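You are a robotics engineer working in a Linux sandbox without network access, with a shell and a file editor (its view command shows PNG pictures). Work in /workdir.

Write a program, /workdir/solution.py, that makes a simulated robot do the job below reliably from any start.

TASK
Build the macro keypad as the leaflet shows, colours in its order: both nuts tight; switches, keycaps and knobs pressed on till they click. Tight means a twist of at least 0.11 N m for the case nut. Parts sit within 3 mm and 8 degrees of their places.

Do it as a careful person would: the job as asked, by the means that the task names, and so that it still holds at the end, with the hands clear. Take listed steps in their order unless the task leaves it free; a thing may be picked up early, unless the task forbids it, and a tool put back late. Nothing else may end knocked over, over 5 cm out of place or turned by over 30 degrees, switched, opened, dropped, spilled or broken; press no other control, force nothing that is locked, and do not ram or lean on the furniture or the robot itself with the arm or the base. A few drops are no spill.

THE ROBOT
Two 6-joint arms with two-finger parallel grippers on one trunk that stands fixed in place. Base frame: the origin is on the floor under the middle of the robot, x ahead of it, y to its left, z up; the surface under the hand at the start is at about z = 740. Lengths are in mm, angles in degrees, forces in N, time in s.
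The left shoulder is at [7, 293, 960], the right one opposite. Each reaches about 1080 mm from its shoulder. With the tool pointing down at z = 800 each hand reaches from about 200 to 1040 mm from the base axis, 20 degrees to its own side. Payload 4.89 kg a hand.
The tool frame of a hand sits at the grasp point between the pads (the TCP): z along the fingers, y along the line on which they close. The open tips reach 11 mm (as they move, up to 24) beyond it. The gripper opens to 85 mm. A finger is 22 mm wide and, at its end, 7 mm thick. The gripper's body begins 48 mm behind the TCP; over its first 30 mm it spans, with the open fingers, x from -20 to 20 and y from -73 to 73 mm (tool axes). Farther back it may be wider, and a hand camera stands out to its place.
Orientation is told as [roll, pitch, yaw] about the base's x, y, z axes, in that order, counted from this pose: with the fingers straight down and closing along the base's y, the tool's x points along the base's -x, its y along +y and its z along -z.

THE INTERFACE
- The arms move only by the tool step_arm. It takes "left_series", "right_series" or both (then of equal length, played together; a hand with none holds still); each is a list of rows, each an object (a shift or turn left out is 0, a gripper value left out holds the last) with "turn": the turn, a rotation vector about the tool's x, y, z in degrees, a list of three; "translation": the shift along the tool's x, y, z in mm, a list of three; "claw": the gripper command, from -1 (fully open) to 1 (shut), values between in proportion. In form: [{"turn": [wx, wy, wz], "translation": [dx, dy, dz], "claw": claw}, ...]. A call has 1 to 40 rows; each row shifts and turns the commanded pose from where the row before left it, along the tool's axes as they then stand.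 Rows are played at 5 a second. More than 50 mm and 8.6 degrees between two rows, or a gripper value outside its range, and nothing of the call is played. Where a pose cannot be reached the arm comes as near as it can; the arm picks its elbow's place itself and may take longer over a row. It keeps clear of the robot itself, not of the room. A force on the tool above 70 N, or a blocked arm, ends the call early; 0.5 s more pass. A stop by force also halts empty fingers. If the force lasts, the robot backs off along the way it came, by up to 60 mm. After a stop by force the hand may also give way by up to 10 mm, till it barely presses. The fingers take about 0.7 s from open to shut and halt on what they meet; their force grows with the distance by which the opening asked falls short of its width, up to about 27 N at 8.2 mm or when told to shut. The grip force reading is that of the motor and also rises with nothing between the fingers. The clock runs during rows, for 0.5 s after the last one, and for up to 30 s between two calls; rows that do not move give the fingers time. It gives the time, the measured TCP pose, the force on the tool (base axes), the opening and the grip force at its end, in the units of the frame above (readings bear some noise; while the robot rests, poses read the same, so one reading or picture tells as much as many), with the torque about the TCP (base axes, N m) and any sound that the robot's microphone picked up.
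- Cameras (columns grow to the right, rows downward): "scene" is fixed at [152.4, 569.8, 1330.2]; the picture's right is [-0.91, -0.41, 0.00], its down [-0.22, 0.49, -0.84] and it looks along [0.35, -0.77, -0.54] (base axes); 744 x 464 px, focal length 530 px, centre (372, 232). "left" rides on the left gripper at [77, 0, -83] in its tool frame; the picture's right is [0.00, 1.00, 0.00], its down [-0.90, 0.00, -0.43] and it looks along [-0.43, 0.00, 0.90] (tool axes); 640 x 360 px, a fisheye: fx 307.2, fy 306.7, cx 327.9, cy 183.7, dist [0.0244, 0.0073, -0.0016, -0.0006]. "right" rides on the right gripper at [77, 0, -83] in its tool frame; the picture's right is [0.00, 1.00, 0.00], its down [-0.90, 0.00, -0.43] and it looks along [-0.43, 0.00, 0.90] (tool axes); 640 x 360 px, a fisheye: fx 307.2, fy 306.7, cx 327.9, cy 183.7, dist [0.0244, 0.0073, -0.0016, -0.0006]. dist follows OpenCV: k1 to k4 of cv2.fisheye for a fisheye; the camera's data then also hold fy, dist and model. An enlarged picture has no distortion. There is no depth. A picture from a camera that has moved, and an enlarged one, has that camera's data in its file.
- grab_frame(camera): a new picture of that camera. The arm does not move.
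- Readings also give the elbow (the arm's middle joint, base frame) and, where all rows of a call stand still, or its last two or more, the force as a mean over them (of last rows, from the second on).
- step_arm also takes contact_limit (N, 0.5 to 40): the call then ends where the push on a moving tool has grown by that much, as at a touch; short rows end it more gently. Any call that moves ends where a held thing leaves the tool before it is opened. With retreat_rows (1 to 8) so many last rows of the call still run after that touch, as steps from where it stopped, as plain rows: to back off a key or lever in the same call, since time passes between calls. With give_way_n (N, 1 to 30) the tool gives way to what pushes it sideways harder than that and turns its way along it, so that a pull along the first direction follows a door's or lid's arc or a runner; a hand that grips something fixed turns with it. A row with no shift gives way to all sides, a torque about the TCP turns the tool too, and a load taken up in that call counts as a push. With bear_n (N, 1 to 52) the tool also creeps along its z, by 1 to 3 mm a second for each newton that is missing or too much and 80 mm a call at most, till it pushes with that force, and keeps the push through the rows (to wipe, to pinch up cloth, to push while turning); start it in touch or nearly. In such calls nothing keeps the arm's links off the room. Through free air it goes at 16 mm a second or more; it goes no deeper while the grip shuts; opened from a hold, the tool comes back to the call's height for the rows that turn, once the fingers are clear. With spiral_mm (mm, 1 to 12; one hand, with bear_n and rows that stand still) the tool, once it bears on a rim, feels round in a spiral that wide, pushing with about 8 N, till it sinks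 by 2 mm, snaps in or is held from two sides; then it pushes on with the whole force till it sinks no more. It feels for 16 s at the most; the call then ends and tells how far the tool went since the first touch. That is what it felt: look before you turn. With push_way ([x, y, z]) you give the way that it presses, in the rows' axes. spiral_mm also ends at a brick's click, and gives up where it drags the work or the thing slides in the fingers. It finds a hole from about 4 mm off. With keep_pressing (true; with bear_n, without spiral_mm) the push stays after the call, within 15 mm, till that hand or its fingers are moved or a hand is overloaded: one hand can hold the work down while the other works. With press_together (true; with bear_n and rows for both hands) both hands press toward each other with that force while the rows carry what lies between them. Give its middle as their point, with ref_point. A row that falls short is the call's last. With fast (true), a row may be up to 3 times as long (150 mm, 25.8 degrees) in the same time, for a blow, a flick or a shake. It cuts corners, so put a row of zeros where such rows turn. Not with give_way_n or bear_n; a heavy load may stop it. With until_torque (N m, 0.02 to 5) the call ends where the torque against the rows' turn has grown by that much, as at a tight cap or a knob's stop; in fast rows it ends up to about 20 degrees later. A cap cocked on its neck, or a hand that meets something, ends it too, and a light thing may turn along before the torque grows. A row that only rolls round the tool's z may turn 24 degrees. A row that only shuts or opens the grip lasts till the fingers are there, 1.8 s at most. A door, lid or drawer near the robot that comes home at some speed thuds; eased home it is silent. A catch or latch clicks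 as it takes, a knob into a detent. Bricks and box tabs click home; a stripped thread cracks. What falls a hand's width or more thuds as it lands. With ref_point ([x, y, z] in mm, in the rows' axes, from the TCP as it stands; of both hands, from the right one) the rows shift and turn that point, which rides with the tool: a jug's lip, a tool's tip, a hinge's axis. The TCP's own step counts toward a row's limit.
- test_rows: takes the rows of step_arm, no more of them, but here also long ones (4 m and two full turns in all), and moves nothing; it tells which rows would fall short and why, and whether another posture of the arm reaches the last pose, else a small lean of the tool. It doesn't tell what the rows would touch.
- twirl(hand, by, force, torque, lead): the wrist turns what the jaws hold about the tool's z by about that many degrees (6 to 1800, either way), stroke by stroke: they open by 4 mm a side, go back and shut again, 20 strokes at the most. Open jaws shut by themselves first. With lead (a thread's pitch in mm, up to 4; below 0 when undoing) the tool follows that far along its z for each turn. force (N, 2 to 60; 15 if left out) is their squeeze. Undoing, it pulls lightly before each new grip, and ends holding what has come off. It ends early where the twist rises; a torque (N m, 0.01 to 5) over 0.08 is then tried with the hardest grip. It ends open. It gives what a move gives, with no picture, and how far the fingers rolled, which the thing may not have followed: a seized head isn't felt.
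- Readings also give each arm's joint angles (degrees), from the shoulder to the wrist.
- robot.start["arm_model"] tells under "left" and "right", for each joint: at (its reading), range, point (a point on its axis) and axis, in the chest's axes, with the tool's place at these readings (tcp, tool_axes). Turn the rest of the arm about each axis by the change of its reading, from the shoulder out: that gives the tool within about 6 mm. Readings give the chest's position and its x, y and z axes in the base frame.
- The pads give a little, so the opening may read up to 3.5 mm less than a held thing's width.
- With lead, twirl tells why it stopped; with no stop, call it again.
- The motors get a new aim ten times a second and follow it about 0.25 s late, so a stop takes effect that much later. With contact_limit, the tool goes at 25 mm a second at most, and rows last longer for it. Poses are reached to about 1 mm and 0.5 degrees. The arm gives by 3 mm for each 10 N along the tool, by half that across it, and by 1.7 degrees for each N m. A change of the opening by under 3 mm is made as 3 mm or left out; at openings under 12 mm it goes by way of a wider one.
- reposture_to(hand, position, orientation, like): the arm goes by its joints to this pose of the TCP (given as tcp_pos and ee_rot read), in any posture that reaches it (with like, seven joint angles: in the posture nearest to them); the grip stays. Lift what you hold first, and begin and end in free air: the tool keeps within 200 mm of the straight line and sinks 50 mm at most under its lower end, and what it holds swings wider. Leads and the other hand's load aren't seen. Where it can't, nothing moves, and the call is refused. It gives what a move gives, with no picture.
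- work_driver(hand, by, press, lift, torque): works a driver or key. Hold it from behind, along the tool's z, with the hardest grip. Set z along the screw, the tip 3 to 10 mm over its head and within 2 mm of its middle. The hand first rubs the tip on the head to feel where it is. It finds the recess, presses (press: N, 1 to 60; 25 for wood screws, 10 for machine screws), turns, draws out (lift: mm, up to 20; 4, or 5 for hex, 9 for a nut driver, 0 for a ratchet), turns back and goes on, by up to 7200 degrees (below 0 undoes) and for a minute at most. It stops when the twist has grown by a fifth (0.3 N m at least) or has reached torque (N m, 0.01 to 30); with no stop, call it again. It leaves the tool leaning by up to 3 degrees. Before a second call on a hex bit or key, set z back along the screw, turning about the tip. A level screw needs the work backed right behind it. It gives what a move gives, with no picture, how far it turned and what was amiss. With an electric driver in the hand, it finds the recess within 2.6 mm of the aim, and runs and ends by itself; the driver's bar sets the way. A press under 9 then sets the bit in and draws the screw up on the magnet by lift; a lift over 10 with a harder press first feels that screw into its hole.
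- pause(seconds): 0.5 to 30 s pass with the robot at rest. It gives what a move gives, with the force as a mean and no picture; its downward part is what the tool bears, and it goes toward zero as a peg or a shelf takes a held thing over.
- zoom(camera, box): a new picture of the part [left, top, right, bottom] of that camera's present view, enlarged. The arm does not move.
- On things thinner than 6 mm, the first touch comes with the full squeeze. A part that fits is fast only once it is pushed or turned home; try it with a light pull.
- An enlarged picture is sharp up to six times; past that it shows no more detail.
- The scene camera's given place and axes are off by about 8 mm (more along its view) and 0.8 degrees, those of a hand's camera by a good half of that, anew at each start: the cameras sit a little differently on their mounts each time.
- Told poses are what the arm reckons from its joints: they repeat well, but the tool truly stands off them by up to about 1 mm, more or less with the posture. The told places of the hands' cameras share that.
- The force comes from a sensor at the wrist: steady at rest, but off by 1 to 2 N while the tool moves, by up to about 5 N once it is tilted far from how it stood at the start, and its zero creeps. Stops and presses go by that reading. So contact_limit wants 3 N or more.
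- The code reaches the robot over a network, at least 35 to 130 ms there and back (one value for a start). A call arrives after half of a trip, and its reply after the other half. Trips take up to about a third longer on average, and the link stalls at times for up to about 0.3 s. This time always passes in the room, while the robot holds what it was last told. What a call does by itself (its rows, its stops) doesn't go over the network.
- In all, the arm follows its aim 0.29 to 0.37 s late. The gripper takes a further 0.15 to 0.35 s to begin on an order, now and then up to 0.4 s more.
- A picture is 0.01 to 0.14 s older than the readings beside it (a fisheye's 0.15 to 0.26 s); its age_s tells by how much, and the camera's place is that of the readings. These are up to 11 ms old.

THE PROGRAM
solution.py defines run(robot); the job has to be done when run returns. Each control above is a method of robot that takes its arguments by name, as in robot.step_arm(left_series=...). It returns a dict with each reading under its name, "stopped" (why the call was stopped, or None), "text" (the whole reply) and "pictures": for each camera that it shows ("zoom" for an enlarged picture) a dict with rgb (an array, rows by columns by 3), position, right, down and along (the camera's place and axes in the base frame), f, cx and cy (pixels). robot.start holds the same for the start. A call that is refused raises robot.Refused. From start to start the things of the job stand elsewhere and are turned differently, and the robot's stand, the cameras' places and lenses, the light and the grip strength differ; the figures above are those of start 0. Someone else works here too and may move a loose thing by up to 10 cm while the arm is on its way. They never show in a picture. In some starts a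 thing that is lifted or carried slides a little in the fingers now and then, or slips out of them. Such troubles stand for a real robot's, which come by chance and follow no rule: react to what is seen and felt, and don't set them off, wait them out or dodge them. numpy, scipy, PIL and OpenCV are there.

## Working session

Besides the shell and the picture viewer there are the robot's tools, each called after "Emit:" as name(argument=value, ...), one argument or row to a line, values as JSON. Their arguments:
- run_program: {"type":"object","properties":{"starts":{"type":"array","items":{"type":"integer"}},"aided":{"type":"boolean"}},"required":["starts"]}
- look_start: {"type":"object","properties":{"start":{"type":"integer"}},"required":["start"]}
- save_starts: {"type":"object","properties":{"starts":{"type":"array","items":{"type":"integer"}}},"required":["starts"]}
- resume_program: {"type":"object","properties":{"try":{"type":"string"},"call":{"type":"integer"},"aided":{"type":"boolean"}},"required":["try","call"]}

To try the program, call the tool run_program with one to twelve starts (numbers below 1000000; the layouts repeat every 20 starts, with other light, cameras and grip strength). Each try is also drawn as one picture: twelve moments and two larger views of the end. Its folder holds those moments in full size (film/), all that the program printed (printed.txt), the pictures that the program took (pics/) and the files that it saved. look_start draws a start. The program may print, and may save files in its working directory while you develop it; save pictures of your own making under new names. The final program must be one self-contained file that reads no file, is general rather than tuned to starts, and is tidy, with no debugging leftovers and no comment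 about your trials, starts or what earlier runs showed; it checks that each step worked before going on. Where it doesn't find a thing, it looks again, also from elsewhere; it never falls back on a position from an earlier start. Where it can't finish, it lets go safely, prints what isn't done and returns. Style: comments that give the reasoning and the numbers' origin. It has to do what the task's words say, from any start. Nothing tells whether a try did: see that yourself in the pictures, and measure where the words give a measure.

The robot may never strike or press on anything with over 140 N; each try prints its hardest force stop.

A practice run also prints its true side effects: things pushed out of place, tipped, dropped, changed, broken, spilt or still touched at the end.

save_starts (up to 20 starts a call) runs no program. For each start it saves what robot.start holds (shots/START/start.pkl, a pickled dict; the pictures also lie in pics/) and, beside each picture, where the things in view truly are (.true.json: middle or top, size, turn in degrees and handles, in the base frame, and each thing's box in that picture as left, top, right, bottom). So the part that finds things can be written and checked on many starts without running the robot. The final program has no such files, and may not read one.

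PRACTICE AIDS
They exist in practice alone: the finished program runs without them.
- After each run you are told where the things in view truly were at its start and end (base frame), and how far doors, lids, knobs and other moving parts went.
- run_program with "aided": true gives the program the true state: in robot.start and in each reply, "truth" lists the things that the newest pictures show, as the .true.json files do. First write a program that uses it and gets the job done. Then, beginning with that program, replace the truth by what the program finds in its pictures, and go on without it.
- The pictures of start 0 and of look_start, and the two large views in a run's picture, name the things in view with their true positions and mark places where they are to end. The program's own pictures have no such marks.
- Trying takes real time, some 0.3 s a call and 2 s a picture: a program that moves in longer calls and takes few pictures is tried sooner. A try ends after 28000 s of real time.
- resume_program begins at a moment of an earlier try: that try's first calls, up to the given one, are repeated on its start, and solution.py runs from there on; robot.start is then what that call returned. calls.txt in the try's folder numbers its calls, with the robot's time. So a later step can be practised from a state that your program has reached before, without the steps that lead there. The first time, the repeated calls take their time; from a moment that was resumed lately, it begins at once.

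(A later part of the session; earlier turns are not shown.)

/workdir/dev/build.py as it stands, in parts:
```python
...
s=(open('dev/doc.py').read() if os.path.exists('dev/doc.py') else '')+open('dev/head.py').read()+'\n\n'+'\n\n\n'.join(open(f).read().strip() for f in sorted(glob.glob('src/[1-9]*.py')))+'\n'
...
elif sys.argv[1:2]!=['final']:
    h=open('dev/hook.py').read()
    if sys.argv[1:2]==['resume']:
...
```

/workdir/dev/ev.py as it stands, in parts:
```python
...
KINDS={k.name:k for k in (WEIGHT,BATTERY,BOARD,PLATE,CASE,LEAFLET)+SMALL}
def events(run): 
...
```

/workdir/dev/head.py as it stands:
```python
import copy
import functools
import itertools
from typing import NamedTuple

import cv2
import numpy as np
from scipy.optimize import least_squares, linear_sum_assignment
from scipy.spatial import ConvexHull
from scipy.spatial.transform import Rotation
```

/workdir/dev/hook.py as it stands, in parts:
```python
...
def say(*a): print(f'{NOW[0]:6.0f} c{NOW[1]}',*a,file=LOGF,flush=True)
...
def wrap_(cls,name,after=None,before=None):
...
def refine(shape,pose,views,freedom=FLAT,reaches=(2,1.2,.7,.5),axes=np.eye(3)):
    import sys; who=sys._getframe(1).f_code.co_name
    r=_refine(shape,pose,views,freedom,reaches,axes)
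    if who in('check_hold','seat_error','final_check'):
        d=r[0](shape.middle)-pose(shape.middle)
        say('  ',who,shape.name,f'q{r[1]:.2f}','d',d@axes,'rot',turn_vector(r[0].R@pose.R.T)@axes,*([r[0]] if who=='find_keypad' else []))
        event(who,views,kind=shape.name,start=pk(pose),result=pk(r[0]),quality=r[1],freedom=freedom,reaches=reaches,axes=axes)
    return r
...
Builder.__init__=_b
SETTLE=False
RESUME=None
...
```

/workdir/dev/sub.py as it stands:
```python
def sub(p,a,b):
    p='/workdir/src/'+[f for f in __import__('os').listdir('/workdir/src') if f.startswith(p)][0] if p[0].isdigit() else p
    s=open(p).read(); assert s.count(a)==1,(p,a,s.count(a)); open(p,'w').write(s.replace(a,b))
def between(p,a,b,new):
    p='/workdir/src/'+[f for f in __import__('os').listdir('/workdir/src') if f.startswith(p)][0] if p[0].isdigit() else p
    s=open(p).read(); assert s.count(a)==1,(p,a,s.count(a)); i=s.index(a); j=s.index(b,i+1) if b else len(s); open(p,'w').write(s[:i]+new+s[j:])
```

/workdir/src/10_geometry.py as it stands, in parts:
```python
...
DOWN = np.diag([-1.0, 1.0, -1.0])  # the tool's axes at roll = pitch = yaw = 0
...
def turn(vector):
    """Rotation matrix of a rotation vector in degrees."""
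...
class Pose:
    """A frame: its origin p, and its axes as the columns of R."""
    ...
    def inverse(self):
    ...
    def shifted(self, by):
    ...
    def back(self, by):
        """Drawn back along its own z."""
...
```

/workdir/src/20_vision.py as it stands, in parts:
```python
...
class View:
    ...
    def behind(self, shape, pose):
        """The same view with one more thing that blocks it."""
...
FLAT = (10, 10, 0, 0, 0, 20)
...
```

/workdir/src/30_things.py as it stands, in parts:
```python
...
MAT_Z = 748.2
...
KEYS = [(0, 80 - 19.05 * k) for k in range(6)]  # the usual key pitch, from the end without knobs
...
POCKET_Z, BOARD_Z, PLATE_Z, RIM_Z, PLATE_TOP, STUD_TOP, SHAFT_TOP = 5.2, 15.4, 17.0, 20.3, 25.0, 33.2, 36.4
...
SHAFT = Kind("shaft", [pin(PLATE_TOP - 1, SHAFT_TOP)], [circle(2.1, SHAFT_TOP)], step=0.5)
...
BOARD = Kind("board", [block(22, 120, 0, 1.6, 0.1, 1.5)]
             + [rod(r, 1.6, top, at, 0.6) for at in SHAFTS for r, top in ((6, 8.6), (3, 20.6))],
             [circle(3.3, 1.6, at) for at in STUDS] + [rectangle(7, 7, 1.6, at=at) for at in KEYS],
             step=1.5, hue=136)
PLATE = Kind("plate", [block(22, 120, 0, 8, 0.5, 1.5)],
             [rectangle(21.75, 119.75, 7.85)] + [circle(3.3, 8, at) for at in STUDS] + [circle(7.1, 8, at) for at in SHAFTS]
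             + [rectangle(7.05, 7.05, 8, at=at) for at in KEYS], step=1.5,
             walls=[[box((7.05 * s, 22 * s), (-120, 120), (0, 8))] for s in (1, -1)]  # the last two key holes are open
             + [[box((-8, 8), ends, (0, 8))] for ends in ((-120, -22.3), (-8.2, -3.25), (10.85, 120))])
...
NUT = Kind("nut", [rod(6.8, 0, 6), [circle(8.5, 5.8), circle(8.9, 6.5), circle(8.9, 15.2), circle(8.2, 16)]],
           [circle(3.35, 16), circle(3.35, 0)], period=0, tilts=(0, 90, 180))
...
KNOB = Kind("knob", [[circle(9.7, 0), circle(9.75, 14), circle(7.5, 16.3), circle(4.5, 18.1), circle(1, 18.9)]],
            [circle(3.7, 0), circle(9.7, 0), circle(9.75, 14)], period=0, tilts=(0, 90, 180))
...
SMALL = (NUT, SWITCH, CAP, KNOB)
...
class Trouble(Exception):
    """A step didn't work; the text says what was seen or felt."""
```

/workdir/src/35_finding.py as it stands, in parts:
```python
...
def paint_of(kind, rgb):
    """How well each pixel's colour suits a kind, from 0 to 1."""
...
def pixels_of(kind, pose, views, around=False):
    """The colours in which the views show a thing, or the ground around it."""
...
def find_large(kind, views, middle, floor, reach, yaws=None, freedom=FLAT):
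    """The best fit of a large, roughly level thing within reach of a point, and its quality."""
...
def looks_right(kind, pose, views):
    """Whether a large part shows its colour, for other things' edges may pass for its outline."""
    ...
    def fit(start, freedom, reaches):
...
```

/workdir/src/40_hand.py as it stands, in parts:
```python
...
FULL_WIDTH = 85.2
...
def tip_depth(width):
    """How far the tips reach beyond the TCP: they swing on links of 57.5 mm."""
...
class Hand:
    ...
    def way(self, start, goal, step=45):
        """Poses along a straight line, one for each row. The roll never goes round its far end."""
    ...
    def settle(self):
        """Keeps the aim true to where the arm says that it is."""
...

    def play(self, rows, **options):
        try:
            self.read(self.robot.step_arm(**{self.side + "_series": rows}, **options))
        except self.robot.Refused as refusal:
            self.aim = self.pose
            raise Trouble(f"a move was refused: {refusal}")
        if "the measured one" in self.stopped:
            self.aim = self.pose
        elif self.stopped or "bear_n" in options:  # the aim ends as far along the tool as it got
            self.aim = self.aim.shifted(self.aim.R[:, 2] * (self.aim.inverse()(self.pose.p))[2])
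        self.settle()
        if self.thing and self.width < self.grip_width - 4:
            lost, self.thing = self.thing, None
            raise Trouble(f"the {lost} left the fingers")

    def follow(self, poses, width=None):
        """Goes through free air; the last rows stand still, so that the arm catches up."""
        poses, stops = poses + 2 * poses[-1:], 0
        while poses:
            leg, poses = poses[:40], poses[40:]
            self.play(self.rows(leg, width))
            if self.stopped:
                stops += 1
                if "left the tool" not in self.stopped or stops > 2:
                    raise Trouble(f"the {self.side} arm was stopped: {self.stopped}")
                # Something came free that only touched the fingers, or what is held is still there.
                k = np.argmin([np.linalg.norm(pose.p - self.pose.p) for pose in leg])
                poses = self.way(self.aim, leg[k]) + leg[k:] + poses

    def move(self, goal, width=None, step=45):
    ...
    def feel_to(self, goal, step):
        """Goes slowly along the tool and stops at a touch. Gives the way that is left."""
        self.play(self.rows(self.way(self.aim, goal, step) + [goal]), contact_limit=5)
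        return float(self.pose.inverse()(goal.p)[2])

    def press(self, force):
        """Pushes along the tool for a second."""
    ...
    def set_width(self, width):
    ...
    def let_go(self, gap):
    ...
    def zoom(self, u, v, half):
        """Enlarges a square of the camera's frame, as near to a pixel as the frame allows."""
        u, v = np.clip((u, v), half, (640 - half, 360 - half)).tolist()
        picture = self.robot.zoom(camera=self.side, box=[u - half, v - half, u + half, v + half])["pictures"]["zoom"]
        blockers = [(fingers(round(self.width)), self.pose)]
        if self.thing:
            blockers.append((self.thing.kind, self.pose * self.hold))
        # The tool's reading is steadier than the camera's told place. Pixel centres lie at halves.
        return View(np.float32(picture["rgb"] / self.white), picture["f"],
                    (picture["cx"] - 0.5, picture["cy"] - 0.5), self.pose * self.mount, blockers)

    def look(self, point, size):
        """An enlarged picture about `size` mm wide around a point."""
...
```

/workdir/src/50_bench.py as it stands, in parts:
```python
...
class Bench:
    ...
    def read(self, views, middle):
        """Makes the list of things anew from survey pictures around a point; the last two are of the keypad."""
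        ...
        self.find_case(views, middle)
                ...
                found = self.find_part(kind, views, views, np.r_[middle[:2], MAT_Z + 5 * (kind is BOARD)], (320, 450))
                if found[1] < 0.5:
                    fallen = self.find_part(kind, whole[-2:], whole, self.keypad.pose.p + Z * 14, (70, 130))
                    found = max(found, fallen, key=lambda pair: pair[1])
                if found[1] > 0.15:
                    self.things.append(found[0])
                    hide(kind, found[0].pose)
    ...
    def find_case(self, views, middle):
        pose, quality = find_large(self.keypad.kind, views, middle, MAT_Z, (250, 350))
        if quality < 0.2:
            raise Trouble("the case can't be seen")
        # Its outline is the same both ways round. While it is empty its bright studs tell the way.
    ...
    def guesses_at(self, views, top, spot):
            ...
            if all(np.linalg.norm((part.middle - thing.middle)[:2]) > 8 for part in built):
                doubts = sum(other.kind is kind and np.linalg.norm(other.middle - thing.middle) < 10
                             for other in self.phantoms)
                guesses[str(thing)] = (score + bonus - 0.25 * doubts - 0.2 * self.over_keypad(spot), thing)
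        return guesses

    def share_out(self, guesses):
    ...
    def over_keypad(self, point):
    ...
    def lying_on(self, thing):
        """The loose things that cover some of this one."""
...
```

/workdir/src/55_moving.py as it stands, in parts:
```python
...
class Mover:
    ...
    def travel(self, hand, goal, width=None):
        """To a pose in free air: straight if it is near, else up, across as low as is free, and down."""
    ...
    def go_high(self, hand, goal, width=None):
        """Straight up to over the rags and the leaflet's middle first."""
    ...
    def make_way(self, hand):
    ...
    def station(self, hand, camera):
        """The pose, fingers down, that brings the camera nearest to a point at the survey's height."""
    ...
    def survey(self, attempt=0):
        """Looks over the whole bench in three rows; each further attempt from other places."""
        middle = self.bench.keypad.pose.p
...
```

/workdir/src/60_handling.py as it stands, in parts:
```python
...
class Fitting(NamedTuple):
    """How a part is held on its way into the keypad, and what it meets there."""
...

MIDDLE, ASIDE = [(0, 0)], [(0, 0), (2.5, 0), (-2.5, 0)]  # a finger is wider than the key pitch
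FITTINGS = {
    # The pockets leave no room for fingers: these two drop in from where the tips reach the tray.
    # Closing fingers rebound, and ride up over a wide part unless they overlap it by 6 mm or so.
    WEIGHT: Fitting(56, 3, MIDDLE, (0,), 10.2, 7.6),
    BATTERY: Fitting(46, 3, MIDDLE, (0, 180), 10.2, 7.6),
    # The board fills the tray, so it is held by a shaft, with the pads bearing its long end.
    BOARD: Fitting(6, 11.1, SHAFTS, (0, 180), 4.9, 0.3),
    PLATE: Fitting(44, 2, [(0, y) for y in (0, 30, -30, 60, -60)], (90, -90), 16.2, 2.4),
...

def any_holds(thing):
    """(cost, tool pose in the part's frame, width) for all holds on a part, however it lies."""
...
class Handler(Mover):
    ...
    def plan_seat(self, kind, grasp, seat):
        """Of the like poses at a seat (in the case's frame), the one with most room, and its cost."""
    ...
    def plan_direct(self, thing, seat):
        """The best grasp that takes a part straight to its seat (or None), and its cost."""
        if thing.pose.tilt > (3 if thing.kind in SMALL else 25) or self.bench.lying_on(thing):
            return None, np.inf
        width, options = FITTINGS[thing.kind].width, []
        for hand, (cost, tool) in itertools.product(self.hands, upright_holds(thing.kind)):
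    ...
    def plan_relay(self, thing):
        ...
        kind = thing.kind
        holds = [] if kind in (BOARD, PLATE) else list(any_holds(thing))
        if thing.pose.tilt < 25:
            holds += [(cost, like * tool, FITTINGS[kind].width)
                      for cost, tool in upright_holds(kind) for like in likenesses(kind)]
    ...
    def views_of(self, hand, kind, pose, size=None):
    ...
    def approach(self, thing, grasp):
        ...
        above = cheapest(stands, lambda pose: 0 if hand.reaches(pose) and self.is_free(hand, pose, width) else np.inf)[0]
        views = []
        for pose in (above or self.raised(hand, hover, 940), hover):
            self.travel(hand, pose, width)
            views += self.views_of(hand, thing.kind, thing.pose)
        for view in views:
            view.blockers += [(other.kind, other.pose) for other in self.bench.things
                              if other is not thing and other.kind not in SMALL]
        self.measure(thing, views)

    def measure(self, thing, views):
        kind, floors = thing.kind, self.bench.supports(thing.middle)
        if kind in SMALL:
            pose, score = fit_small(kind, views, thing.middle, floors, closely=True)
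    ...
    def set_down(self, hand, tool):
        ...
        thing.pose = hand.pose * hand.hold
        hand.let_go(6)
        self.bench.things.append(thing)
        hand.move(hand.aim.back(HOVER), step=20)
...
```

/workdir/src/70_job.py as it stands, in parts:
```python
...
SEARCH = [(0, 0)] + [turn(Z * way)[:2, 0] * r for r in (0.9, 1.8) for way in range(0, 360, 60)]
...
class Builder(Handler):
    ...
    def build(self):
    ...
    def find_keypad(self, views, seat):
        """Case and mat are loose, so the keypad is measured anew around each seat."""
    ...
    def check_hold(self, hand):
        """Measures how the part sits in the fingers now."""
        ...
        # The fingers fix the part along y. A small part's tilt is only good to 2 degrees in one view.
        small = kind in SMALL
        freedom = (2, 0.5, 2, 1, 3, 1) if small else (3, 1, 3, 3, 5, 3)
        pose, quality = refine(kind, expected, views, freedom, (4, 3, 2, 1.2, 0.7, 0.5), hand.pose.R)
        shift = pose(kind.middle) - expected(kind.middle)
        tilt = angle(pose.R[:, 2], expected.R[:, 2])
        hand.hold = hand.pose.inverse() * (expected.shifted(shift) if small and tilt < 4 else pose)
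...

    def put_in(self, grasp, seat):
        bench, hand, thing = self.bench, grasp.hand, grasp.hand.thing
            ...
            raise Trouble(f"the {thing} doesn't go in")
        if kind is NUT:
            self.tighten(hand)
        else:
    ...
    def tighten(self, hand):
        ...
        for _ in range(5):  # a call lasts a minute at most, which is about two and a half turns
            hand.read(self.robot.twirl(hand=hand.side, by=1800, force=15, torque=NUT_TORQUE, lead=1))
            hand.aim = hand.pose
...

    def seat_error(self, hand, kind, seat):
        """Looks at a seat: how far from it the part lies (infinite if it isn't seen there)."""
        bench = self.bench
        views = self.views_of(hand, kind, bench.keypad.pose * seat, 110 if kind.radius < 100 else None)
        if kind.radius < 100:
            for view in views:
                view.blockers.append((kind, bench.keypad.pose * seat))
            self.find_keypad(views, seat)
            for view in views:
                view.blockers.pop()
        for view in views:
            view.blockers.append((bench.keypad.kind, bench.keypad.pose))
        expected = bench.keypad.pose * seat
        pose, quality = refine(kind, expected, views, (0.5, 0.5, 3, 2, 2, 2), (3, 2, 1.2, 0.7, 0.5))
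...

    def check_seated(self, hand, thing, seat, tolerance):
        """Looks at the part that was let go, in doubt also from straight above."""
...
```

```bash
cd /workdir; export OMP_NUM_THREADS=1 OPENBLAS_NUM_THREADS=1; python - <<'E'
exec(open('dev/sub.py').read())
# bench
sub('50','''                if found[1] > 0.15:
''','''                if found[1] > 0.28 + 0.1 * self.doubts(found[0]):
''')
sub('50','''                if found[1] < 0.5:
''','''                if found[1] < 0.42:
''')
sub('50','''                doubts = sum(other.kind is kind and np.linalg.norm(other.middle - thing.middle) < 10
                             for other in self.phantoms)
                guesses[str(thing)] = (score + bonus - 0.25 * doubts - 0.2 * self.over_keypad(spot), thing)
        return guesses
''','''                guesses[str(thing)] = (score + bonus - 0.25 * self.doubts(thing) - 0.2 * self.over_keypad(spot), thing)
        return guesses

    def doubts(self, thing):
        """How often a close look has failed to find such a thing at its place."""
        return sum(other.kind is thing.kind and np.linalg.norm(other.middle - thing.middle) < 10
                   for other in self.phantoms)
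''')
sub('50','''        pose, quality = find_large(self.keypad.kind, views, middle, MAT_Z, (250, 350))
        if quality < 0.2:
''','''        fits = [find_large(self.keypad.kind, views, middle, MAT_Z, (250, 350)),
                refine(self.keypad.kind, self.keypad.pose, views, FLAT, (3, 2, 1.5, 1))]
        pose, quality = max(fits, key=lambda fit: fit[1])
        if quality < 0.2:
''')
# moving
sub('55','''        """Looks over the whole bench in three rows; each further attempt from other places."""''',
'''        """Looks over the whole bench in three rows, then at the keypad; each attempt from other places."""''')
sub('55','''        views = []
        for x in (-215, -35, 135):
            for hand in self.hands:
                camera = middle + np.r_[np.add((x, 195 * hand.sign), shift), 0]
                self.go_high(hand, self.station(hand, camera), FULL_WIDTH)
                views += [hand.look(camera + [75, y, 0], 310) for y in (-105, 105)]
        self.bench.read''','''        views = []

        def look_from(hand, camera):
            self.go_high(hand, self.station(hand, camera), FULL_WIDTH)
            views.extend(hand.look(camera + [75, y, 0], 310) for y in (-105, 105))

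        for x, hand in itertools.product((135, -35, -215), self.hands):
            look_from(hand, middle + np.r_[np.add((x, 195 * hand.sign), shift), 0])
        hand = self.hands[attempt % 2]
        self.make_way(hand)
        look_from(hand, middle - X * 55)
        self.bench.read''')
# hand
between('40','    def play(self, rows','    def follow(','''    def call(self, control, **arguments):
        try:
            return getattr(self.robot, control)(**arguments)
        except self.robot.Refused as refusal:
            self.aim = self.pose
            raise Trouble(f"{control} was refused: {refusal}")

    def play(self, rows, **options):
        self.read(self.call("step_arm", **{self.side + "_series": rows}, **options))
        if "the measured one" in self.stopped:
            self.aim = self.pose
        elif self.stopped or "bear_n" in options:  # the aim ends as far along the tool as it got
            self.aim = self.aim.shifted(self.aim.R[:, 2] * (self.aim.inverse()(self.pose.p))[2])
        self.settle()
        if self.thing and self.width < self.grip_width - 3:
            thing, self.thing = self.thing, None
            self.set_width(0)
            if self.width < 1.5:
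                raise Trouble(f"the {thing} left the fingers")
            self.thing, self.grip_width = thing, self.width
            raise Trouble(f"the {thing} has turned in the fingers")

''')
sub('40','''self.robot.zoom(camera=self.side, box=''','''self.call("zoom", camera=self.side, box=''')
sub('70','''self.robot.twirl(hand=hand.side''','''hand.call("twirl", hand=hand.side''')
# handling
sub('60','''MIDDLE, ASIDE = [(0, 0)], [(0, 0), (2.5, 0), (-2.5, 0)]  # a finger is wider than the key pitch
''','''MIDDLE, ASIDE = [(0, 0)], [(0, 0), (2.5, 0), (-2.5, 0)]  # a finger is wider than the key pitch
''')
sub('60','WEIGHT: Fitting(56, 3, MIDDLE,','WEIGHT: Fitting(56, 3, [(x, 0) for x in (0, 5, -5)],')
sub('60','BATTERY: Fitting(46, 3, MIDDLE,','BATTERY: Fitting(46, 3, [(x, 0) for x in (0, 5, -5)],')
sub('60','SHAFTS, (0, 180), 4.9, 0.3)','SHAFTS, (0, 180), 17.8, 0.3)')
sub('60','''def any_holds(thing):''','''def web_holds():
    """(cost, tool pose, width) for holds on the plate that need no room beside it.

    A corner of each finger reaches 5 mm into a key hole, and they close on the web between the two.
    """
    web = np.r_[np.mean(KEYS[-2:], axis=0), 3]
    axes = [turn(Z * yaw) @ turn(Y * 44) @ DOWN for yaw in (0, 180)]
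    return [(10, Pose(web - R @ [-11, 0, tip_depth(5)], R), 5) for R in axes]


def any_holds(thing):''')
sub('60','''        holds = [] if kind in (BOARD, PLATE) else list(any_holds(thing))
        if thing.pose.tilt < 25:
''','''        holds = [] if kind is BOARD else web_holds() if kind is PLATE else list(any_holds(thing))
        if thing.pose.tilt < 55:
''')
sub('60','''        if thing.pose.tilt > (3 if thing.kind in SMALL else 25) or self.bench.lying_on(thing):
            return None, np.inf
''','''        misses = sum(np.linalg.norm(miss.p - thing.middle) < thing.kind.radius + 25 for miss in self.misses)
        if thing.pose.tilt > (3 if thing.kind in SMALL else 25) or self.bench.lying_on(thing) or misses % 3 == 2:
            return None, np.inf
''')
sub('60','''        hand.let_go(6)
''','''        hand.let_go(4 if thing.kind is PLATE else 6)  # the fingers may be in its holes
''')
# job
sub('70','''        small = kind in SMALL
        freedom = (2, 0.5, 2, 1, 3, 1) if small else (3, 1, 3, 3, 5, 3)
        pose, quality = refine(kind, expected, views, freedom, (4, 3, 2, 1.2, 0.7, 0.5), hand.pose.R)
''','''        small = kind in SMALL
        firm, slid = (refine(kind, expected, views, (3, 0.5, z, 1, 3, 1) if small else (3, 1, z, 3, 5, 3),
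                             (4, 3, 2, 1.2, 0.7, 0.5), hand.pose.R) for z in (0, 3))
        pose, quality = slid if slid[1] > firm[1] + 0.04 else firm  # one view tells little of depth
''')
between('70','    def put_in(','        if kind is NUT:\n            self.tighten','''    def find_shaft(self, views, seat):
        """A knob's seat: the board has play, so a shaft stands up to 0.8 mm off its hole in the plate."""
        keypad = self.bench.keypad.pose
        starts = [keypad * Pose([*(seat.p[:2] + shift), 0]) for shift in SEARCH[:7]]
        pose, quality = max((refine(SHAFT, start, views, (1, 1, 0, 0, 0, 0), (1, 0.7, 0.5)) for start in starts),
                            key=lambda fit: fit[1])
        return Pose([*keypad.inverse()(pose.p)[:2], seat.p[2]], seat.R) if quality > 0.5 else seat

    def lower_into(self, hand, seat):
        """Lowers what is held onto a seat, and feels around it till the part goes in."""
        kind, fitting = hand.thing.kind, FITTINGS[hand.thing.kind]

        def tool(height, shift):
            return self.bench.keypad.pose * seat.shifted([*shift, height]) * hand.hold.inverse()

        lowest = fitting.stop - 1.5 * (kind in SMALL)
        inside = fitting.stop + min(2.4, (fitting.rim - fitting.stop) / 2)
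        for shift in SEARCH:
            hand.move(tool(fitting.rim + 4, shift), step=20)
            goal = tool(lowest, shift)
            hand.feel_to(goal, 2)
            if kind in SMALL and lowest + hand.way_to(goal) > inside:
                hand.press(9)  # enough for a chamfer to draw the arm aside; at 12 N a knob slides in the fingers
            if lowest + hand.way_to(goal) < inside:
                return
            hand.move(hand.aim.back(fitting.rim + 4 - lowest - hand.way_to(goal)))
        raise Trouble(f"the {hand.thing} doesn't go in")

    def put_in(self, grasp, seat):
        bench, hand, thing = self.bench, grasp.hand, grasp.hand.thing
        kind, fitting = thing.kind, FITTINGS[thing.kind]
        seat = self.plan_seat(kind, grasp, seat)[0]
        if seat is None:
            raise Trouble(f"there is no room to bring the {thing} to its seat")

        def tool(aside, height):
            return bench.keypad.pose * seat.shifted([aside, 0, height]) * hand.hold.inverse()

        # A large part would hide the case, so it waits on the side away from the camera.
        aside = 0 if kind in SMALL else 60 if tool(0, 0).R[0, 0] < 0.5 else -60
        self.travel(hand, tool(aside, max(fitting.rim, SHAFT_TOP - seat.p[2]) + 30 + 5 * (kind in SMALL)))
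        views = self.views_of(hand, kind, bench.keypad.pose * seat, 150)
        self.find_keypad(views, seat)
        self.check_hold(hand)
        if aside:  # it crosses the rim just above the pins, so that it would not fall far
            low = SHAFT_TOP + 7 - seat.p[2]
            hand.follow(hand.way(hand.aim, tool(aside, low)) + hand.way(tool(aside, low), tool(0, low), 30))
        clicks = hand.clicks
        self.lower_into(hand, self.find_shaft(views, seat) if kind is KNOB else seat)
''')
sub('40','''        return float(self.pose.inverse()(goal.p)[2])
''','''        return self.way_to(goal)

    def way_to(self, goal):
        """How far ahead of the tool a pose lies."""
        return float(self.pose.inverse()(goal.p)[2])
''')
between('70','    def seat_error(','    def check_seated(','''    def seat_error(self, hand, kind, seat):
        """Looks at a seat: how far from it the part lies (infinite if it isn't seen there)."""
        keypad = self.bench.keypad
        views = self.views_of(hand, kind, keypad.pose * seat, 110 if kind.radius < 100 else None)
        if kind.radius < 100:
            self.find_keypad([view.behind(kind, keypad.pose * seat) for view in views], seat)
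        expected = keypad.pose * seat
        pose, quality = refine(kind, expected, [view.behind(keypad.kind, keypad.pose) for view in views],
                               (0.5, 0.5, 3, 2, 2, 2), (3, 2, 1.2, 0.7, 0.5))
        there = quality > 0.35 and (kind in SMALL or looks_right(kind, pose, views))
        return np.linalg.norm(pose(kind.middle) - expected(kind.middle)) if there else np.inf

''')
sub('dev/hook.py',"who=sys._getframe(1).f_code.co_name","who=sys._getframe(1).f_code.co_name\n    if who=='<genexpr>': who=sys._getframe(2).f_code.co_name")
sub('dev/hook.py',"SETTLE=False",'''DROPS={}
STOP=None
RNG=[None]
def _drop(s,r,b,hand):
    th=hand.thing; k=th.kind; key=k.name
    if not DROPS.get(key): return
    if RNG[0] is None: RNG[0]=np.random.default_rng(int(abs(s.robot.start['right_tcp_pos'][0]*1000+hand.white[0]*1e6)))
    g=RNG[0]; DROPS[key]-=1; kp=s.bench.keypad.pose; cur=kp.inverse()*hand.aim*hand.hold
    if k in SMALL: p=cur.p+[g.normal(0,14),g.normal(0,14),0]*np.array(g.random()<.7); yaw=0
    else:
        high=g.random()<.35
        p=np.r_[g.uniform(-45,45),cur.p[1]+(g.uniform(-40,40) if high else 0),cur.p[2] if high else SHAFT_TOP+7]; yaw=g.normal(0,15)*high
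    hand.move(kp*Pose(p,turn(Z*yaw)@cur.R)*hand.hold.inverse()); say('DROP',th,p,round(yaw))
    hand.thing=None; hand.set_width(min(85,hand.width+16)); raise Trouble('test drop')
wrap_(Builder,'check_hold',_drop)
_steps=steps
def steps(c): return _steps(c)[:STOP]
wrap_(Builder,'find_shaft',lambda s,r,b,v,seat:say('   shaft',(r.p-seat.p)[:2]))
SETTLE=False''')
sub('dev/build.py',"    s+=h\n","    s+=h+os.environ.get('X','')+'\\n'\n")
E
python - <<'E'
exec(open('/workdir/dev/ev.py').read())
# colour check on all seat looks of large parts
for f in sorted(glob.glob('runs/02[56]_start*/events.pkl')):
  run=f.split('/')[1]; o=[]
  for e in events(run):
    if e['tag']=='seat_error' and KINDS[e['kind']] not in SMALL:
        V=views(e); k=KINDS[e['kind']]; p=Pose(*e['result'])
        for v in V: v.blockers.pop()
        o.append(f"{k.name[:3]} "+'/'.join(f'{paint_of(k,pixels_of(k,p,V,a)).mean():.2f}' for a in (False,True))+('' if looks_right(k,p,V) else ' NO'))
  print(run,o)
E
```

```text
025_start0 ['wei 0.78/0.00', 'bat 0.55/0.00', 'boa 0.62/0.00', 'pla 0.83/0.28']
025_start12 ['wei 0.69/0.00', 'bat 0.49/0.00', 'boa 0.73/0.00', 'pla 0.96/0.22']
025_start13 ['wei 0.75/0.00', 'bat 0.53/0.00', 'boa 0.67/0.00', 'pla 0.94/0.21']
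025_start16 []
025_start18 ['wei 0.79/0.00', 'bat 0.58/0.00', 'boa 0.65/0.00', 'pla 0.94/0.18']
025_start2 ['wei 0.79/0.00', 'bat 0.65/0.00', 'boa 0.66/0.00', 'pla 0.81/0.19']
025_start5 ['wei 0.72/0.00', 'bat 0.38/0.00', 'boa 0.66/0.00', 'pla 0.70/0.22 NO']
025_start7 ['wei 0.78/0.00', 'bat 0.59/0.00', 'boa 0.71/0.00', 'pla 0.89/0.22']
026_start1 ['wei 0.75/0.00', 'bat 0.54/0.00', 'boa 0.50/0.00', 'pla 0.66/0.19 NO']
026_start12 ['wei 0.73/0.00', 'bat 0.45/0.00', 'boa 0.72/0.00', 'pla 0.96/0.22']
026_start16 ['wei 0.75/0.00', 'bat 0.45/0.00', 'boa 0.81/0.00', 'pla 0.33/0.31 NO', 'pla 0.33/0.43 NO']
026_start4 ['wei 0.76/0.00', 'bat 0.60/0.01', 'boa 0.73/0.00']
026_start7 ['wei 0.71/0.00', 'bat 0.59/0.00', 'boa 0.72/0.00', 'pla 0.87/0.20']
026_start9 ['wei 0.76/0.00', 'bat 0.50/0.00', 'boa 0.82/0.00', 'pla 0.81/0.20']
```

```bash
cd /workdir; wc -l src/*.py; ls dev; cat dev/build.py
```

```text
  191 src/10_geometry.py
  202 src/20_vision.py
   98 src/30_things.py
  247 src/35_finding.py
  275 src/40_hand.py
  184 src/50_bench.py
  124 src/55_moving.py
  288 src/60_handling.py
  261 src/70_job.py
 1870 total
base.py
base2.py
build.py
cal0.py
cal1.py
core.py
dims.py
ev.py
exp.py
fcal.py
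fcal2.py
geo.py
head.py
hook.py
lib.py
mk.sh
models.py
mont.py
stat.py
sub.py
sum.py
sv.py
tsurvey.py
vis.py
"""build.py [final | resume RUN CALL]"""
import glob,sys,pickle,base64,os
os.chdir('/workdir')
s=(open('dev/doc.py').read() if os.path.exists('dev/doc.py') else '')+open('dev/head.py').read()+'\n\n'+'\n\n\n'.join(open(f).read().strip() for f in sorted(glob.glob('src/[1-9]*.py')))+'\n'
if sys.argv[1:2]==['exp']: s+=open(sys.argv[2]).read()
elif sys.argv[1:2]!=['final']:
    h=open('dev/hook.py').read()
    if sys.argv[1:2]==['resume']:
        c=int(sys.argv[3]); st=pickle.load(open(f'runs/{sys.argv[2]}/state{c:04d}.pkl','rb'))
        def pl(x): return x.tolist() if hasattr(x,'tolist') else {k:pl(v) for k,v in x.items()} if isinstance(x,dict) else [pl(v) for v in x] if isinstance(x,(list,tuple)) else x
        h=h.replace('RESUME=None',f'RESUME=({c},{base64.b64encode(pickle.dumps(pl(st)))!r})')
    s+=h+os.environ.get('X','')+'\n'
open('solution.py','w').write(s); compile(s,'solution.py','exec'); print(len(s.split('\n')),'lines')
```

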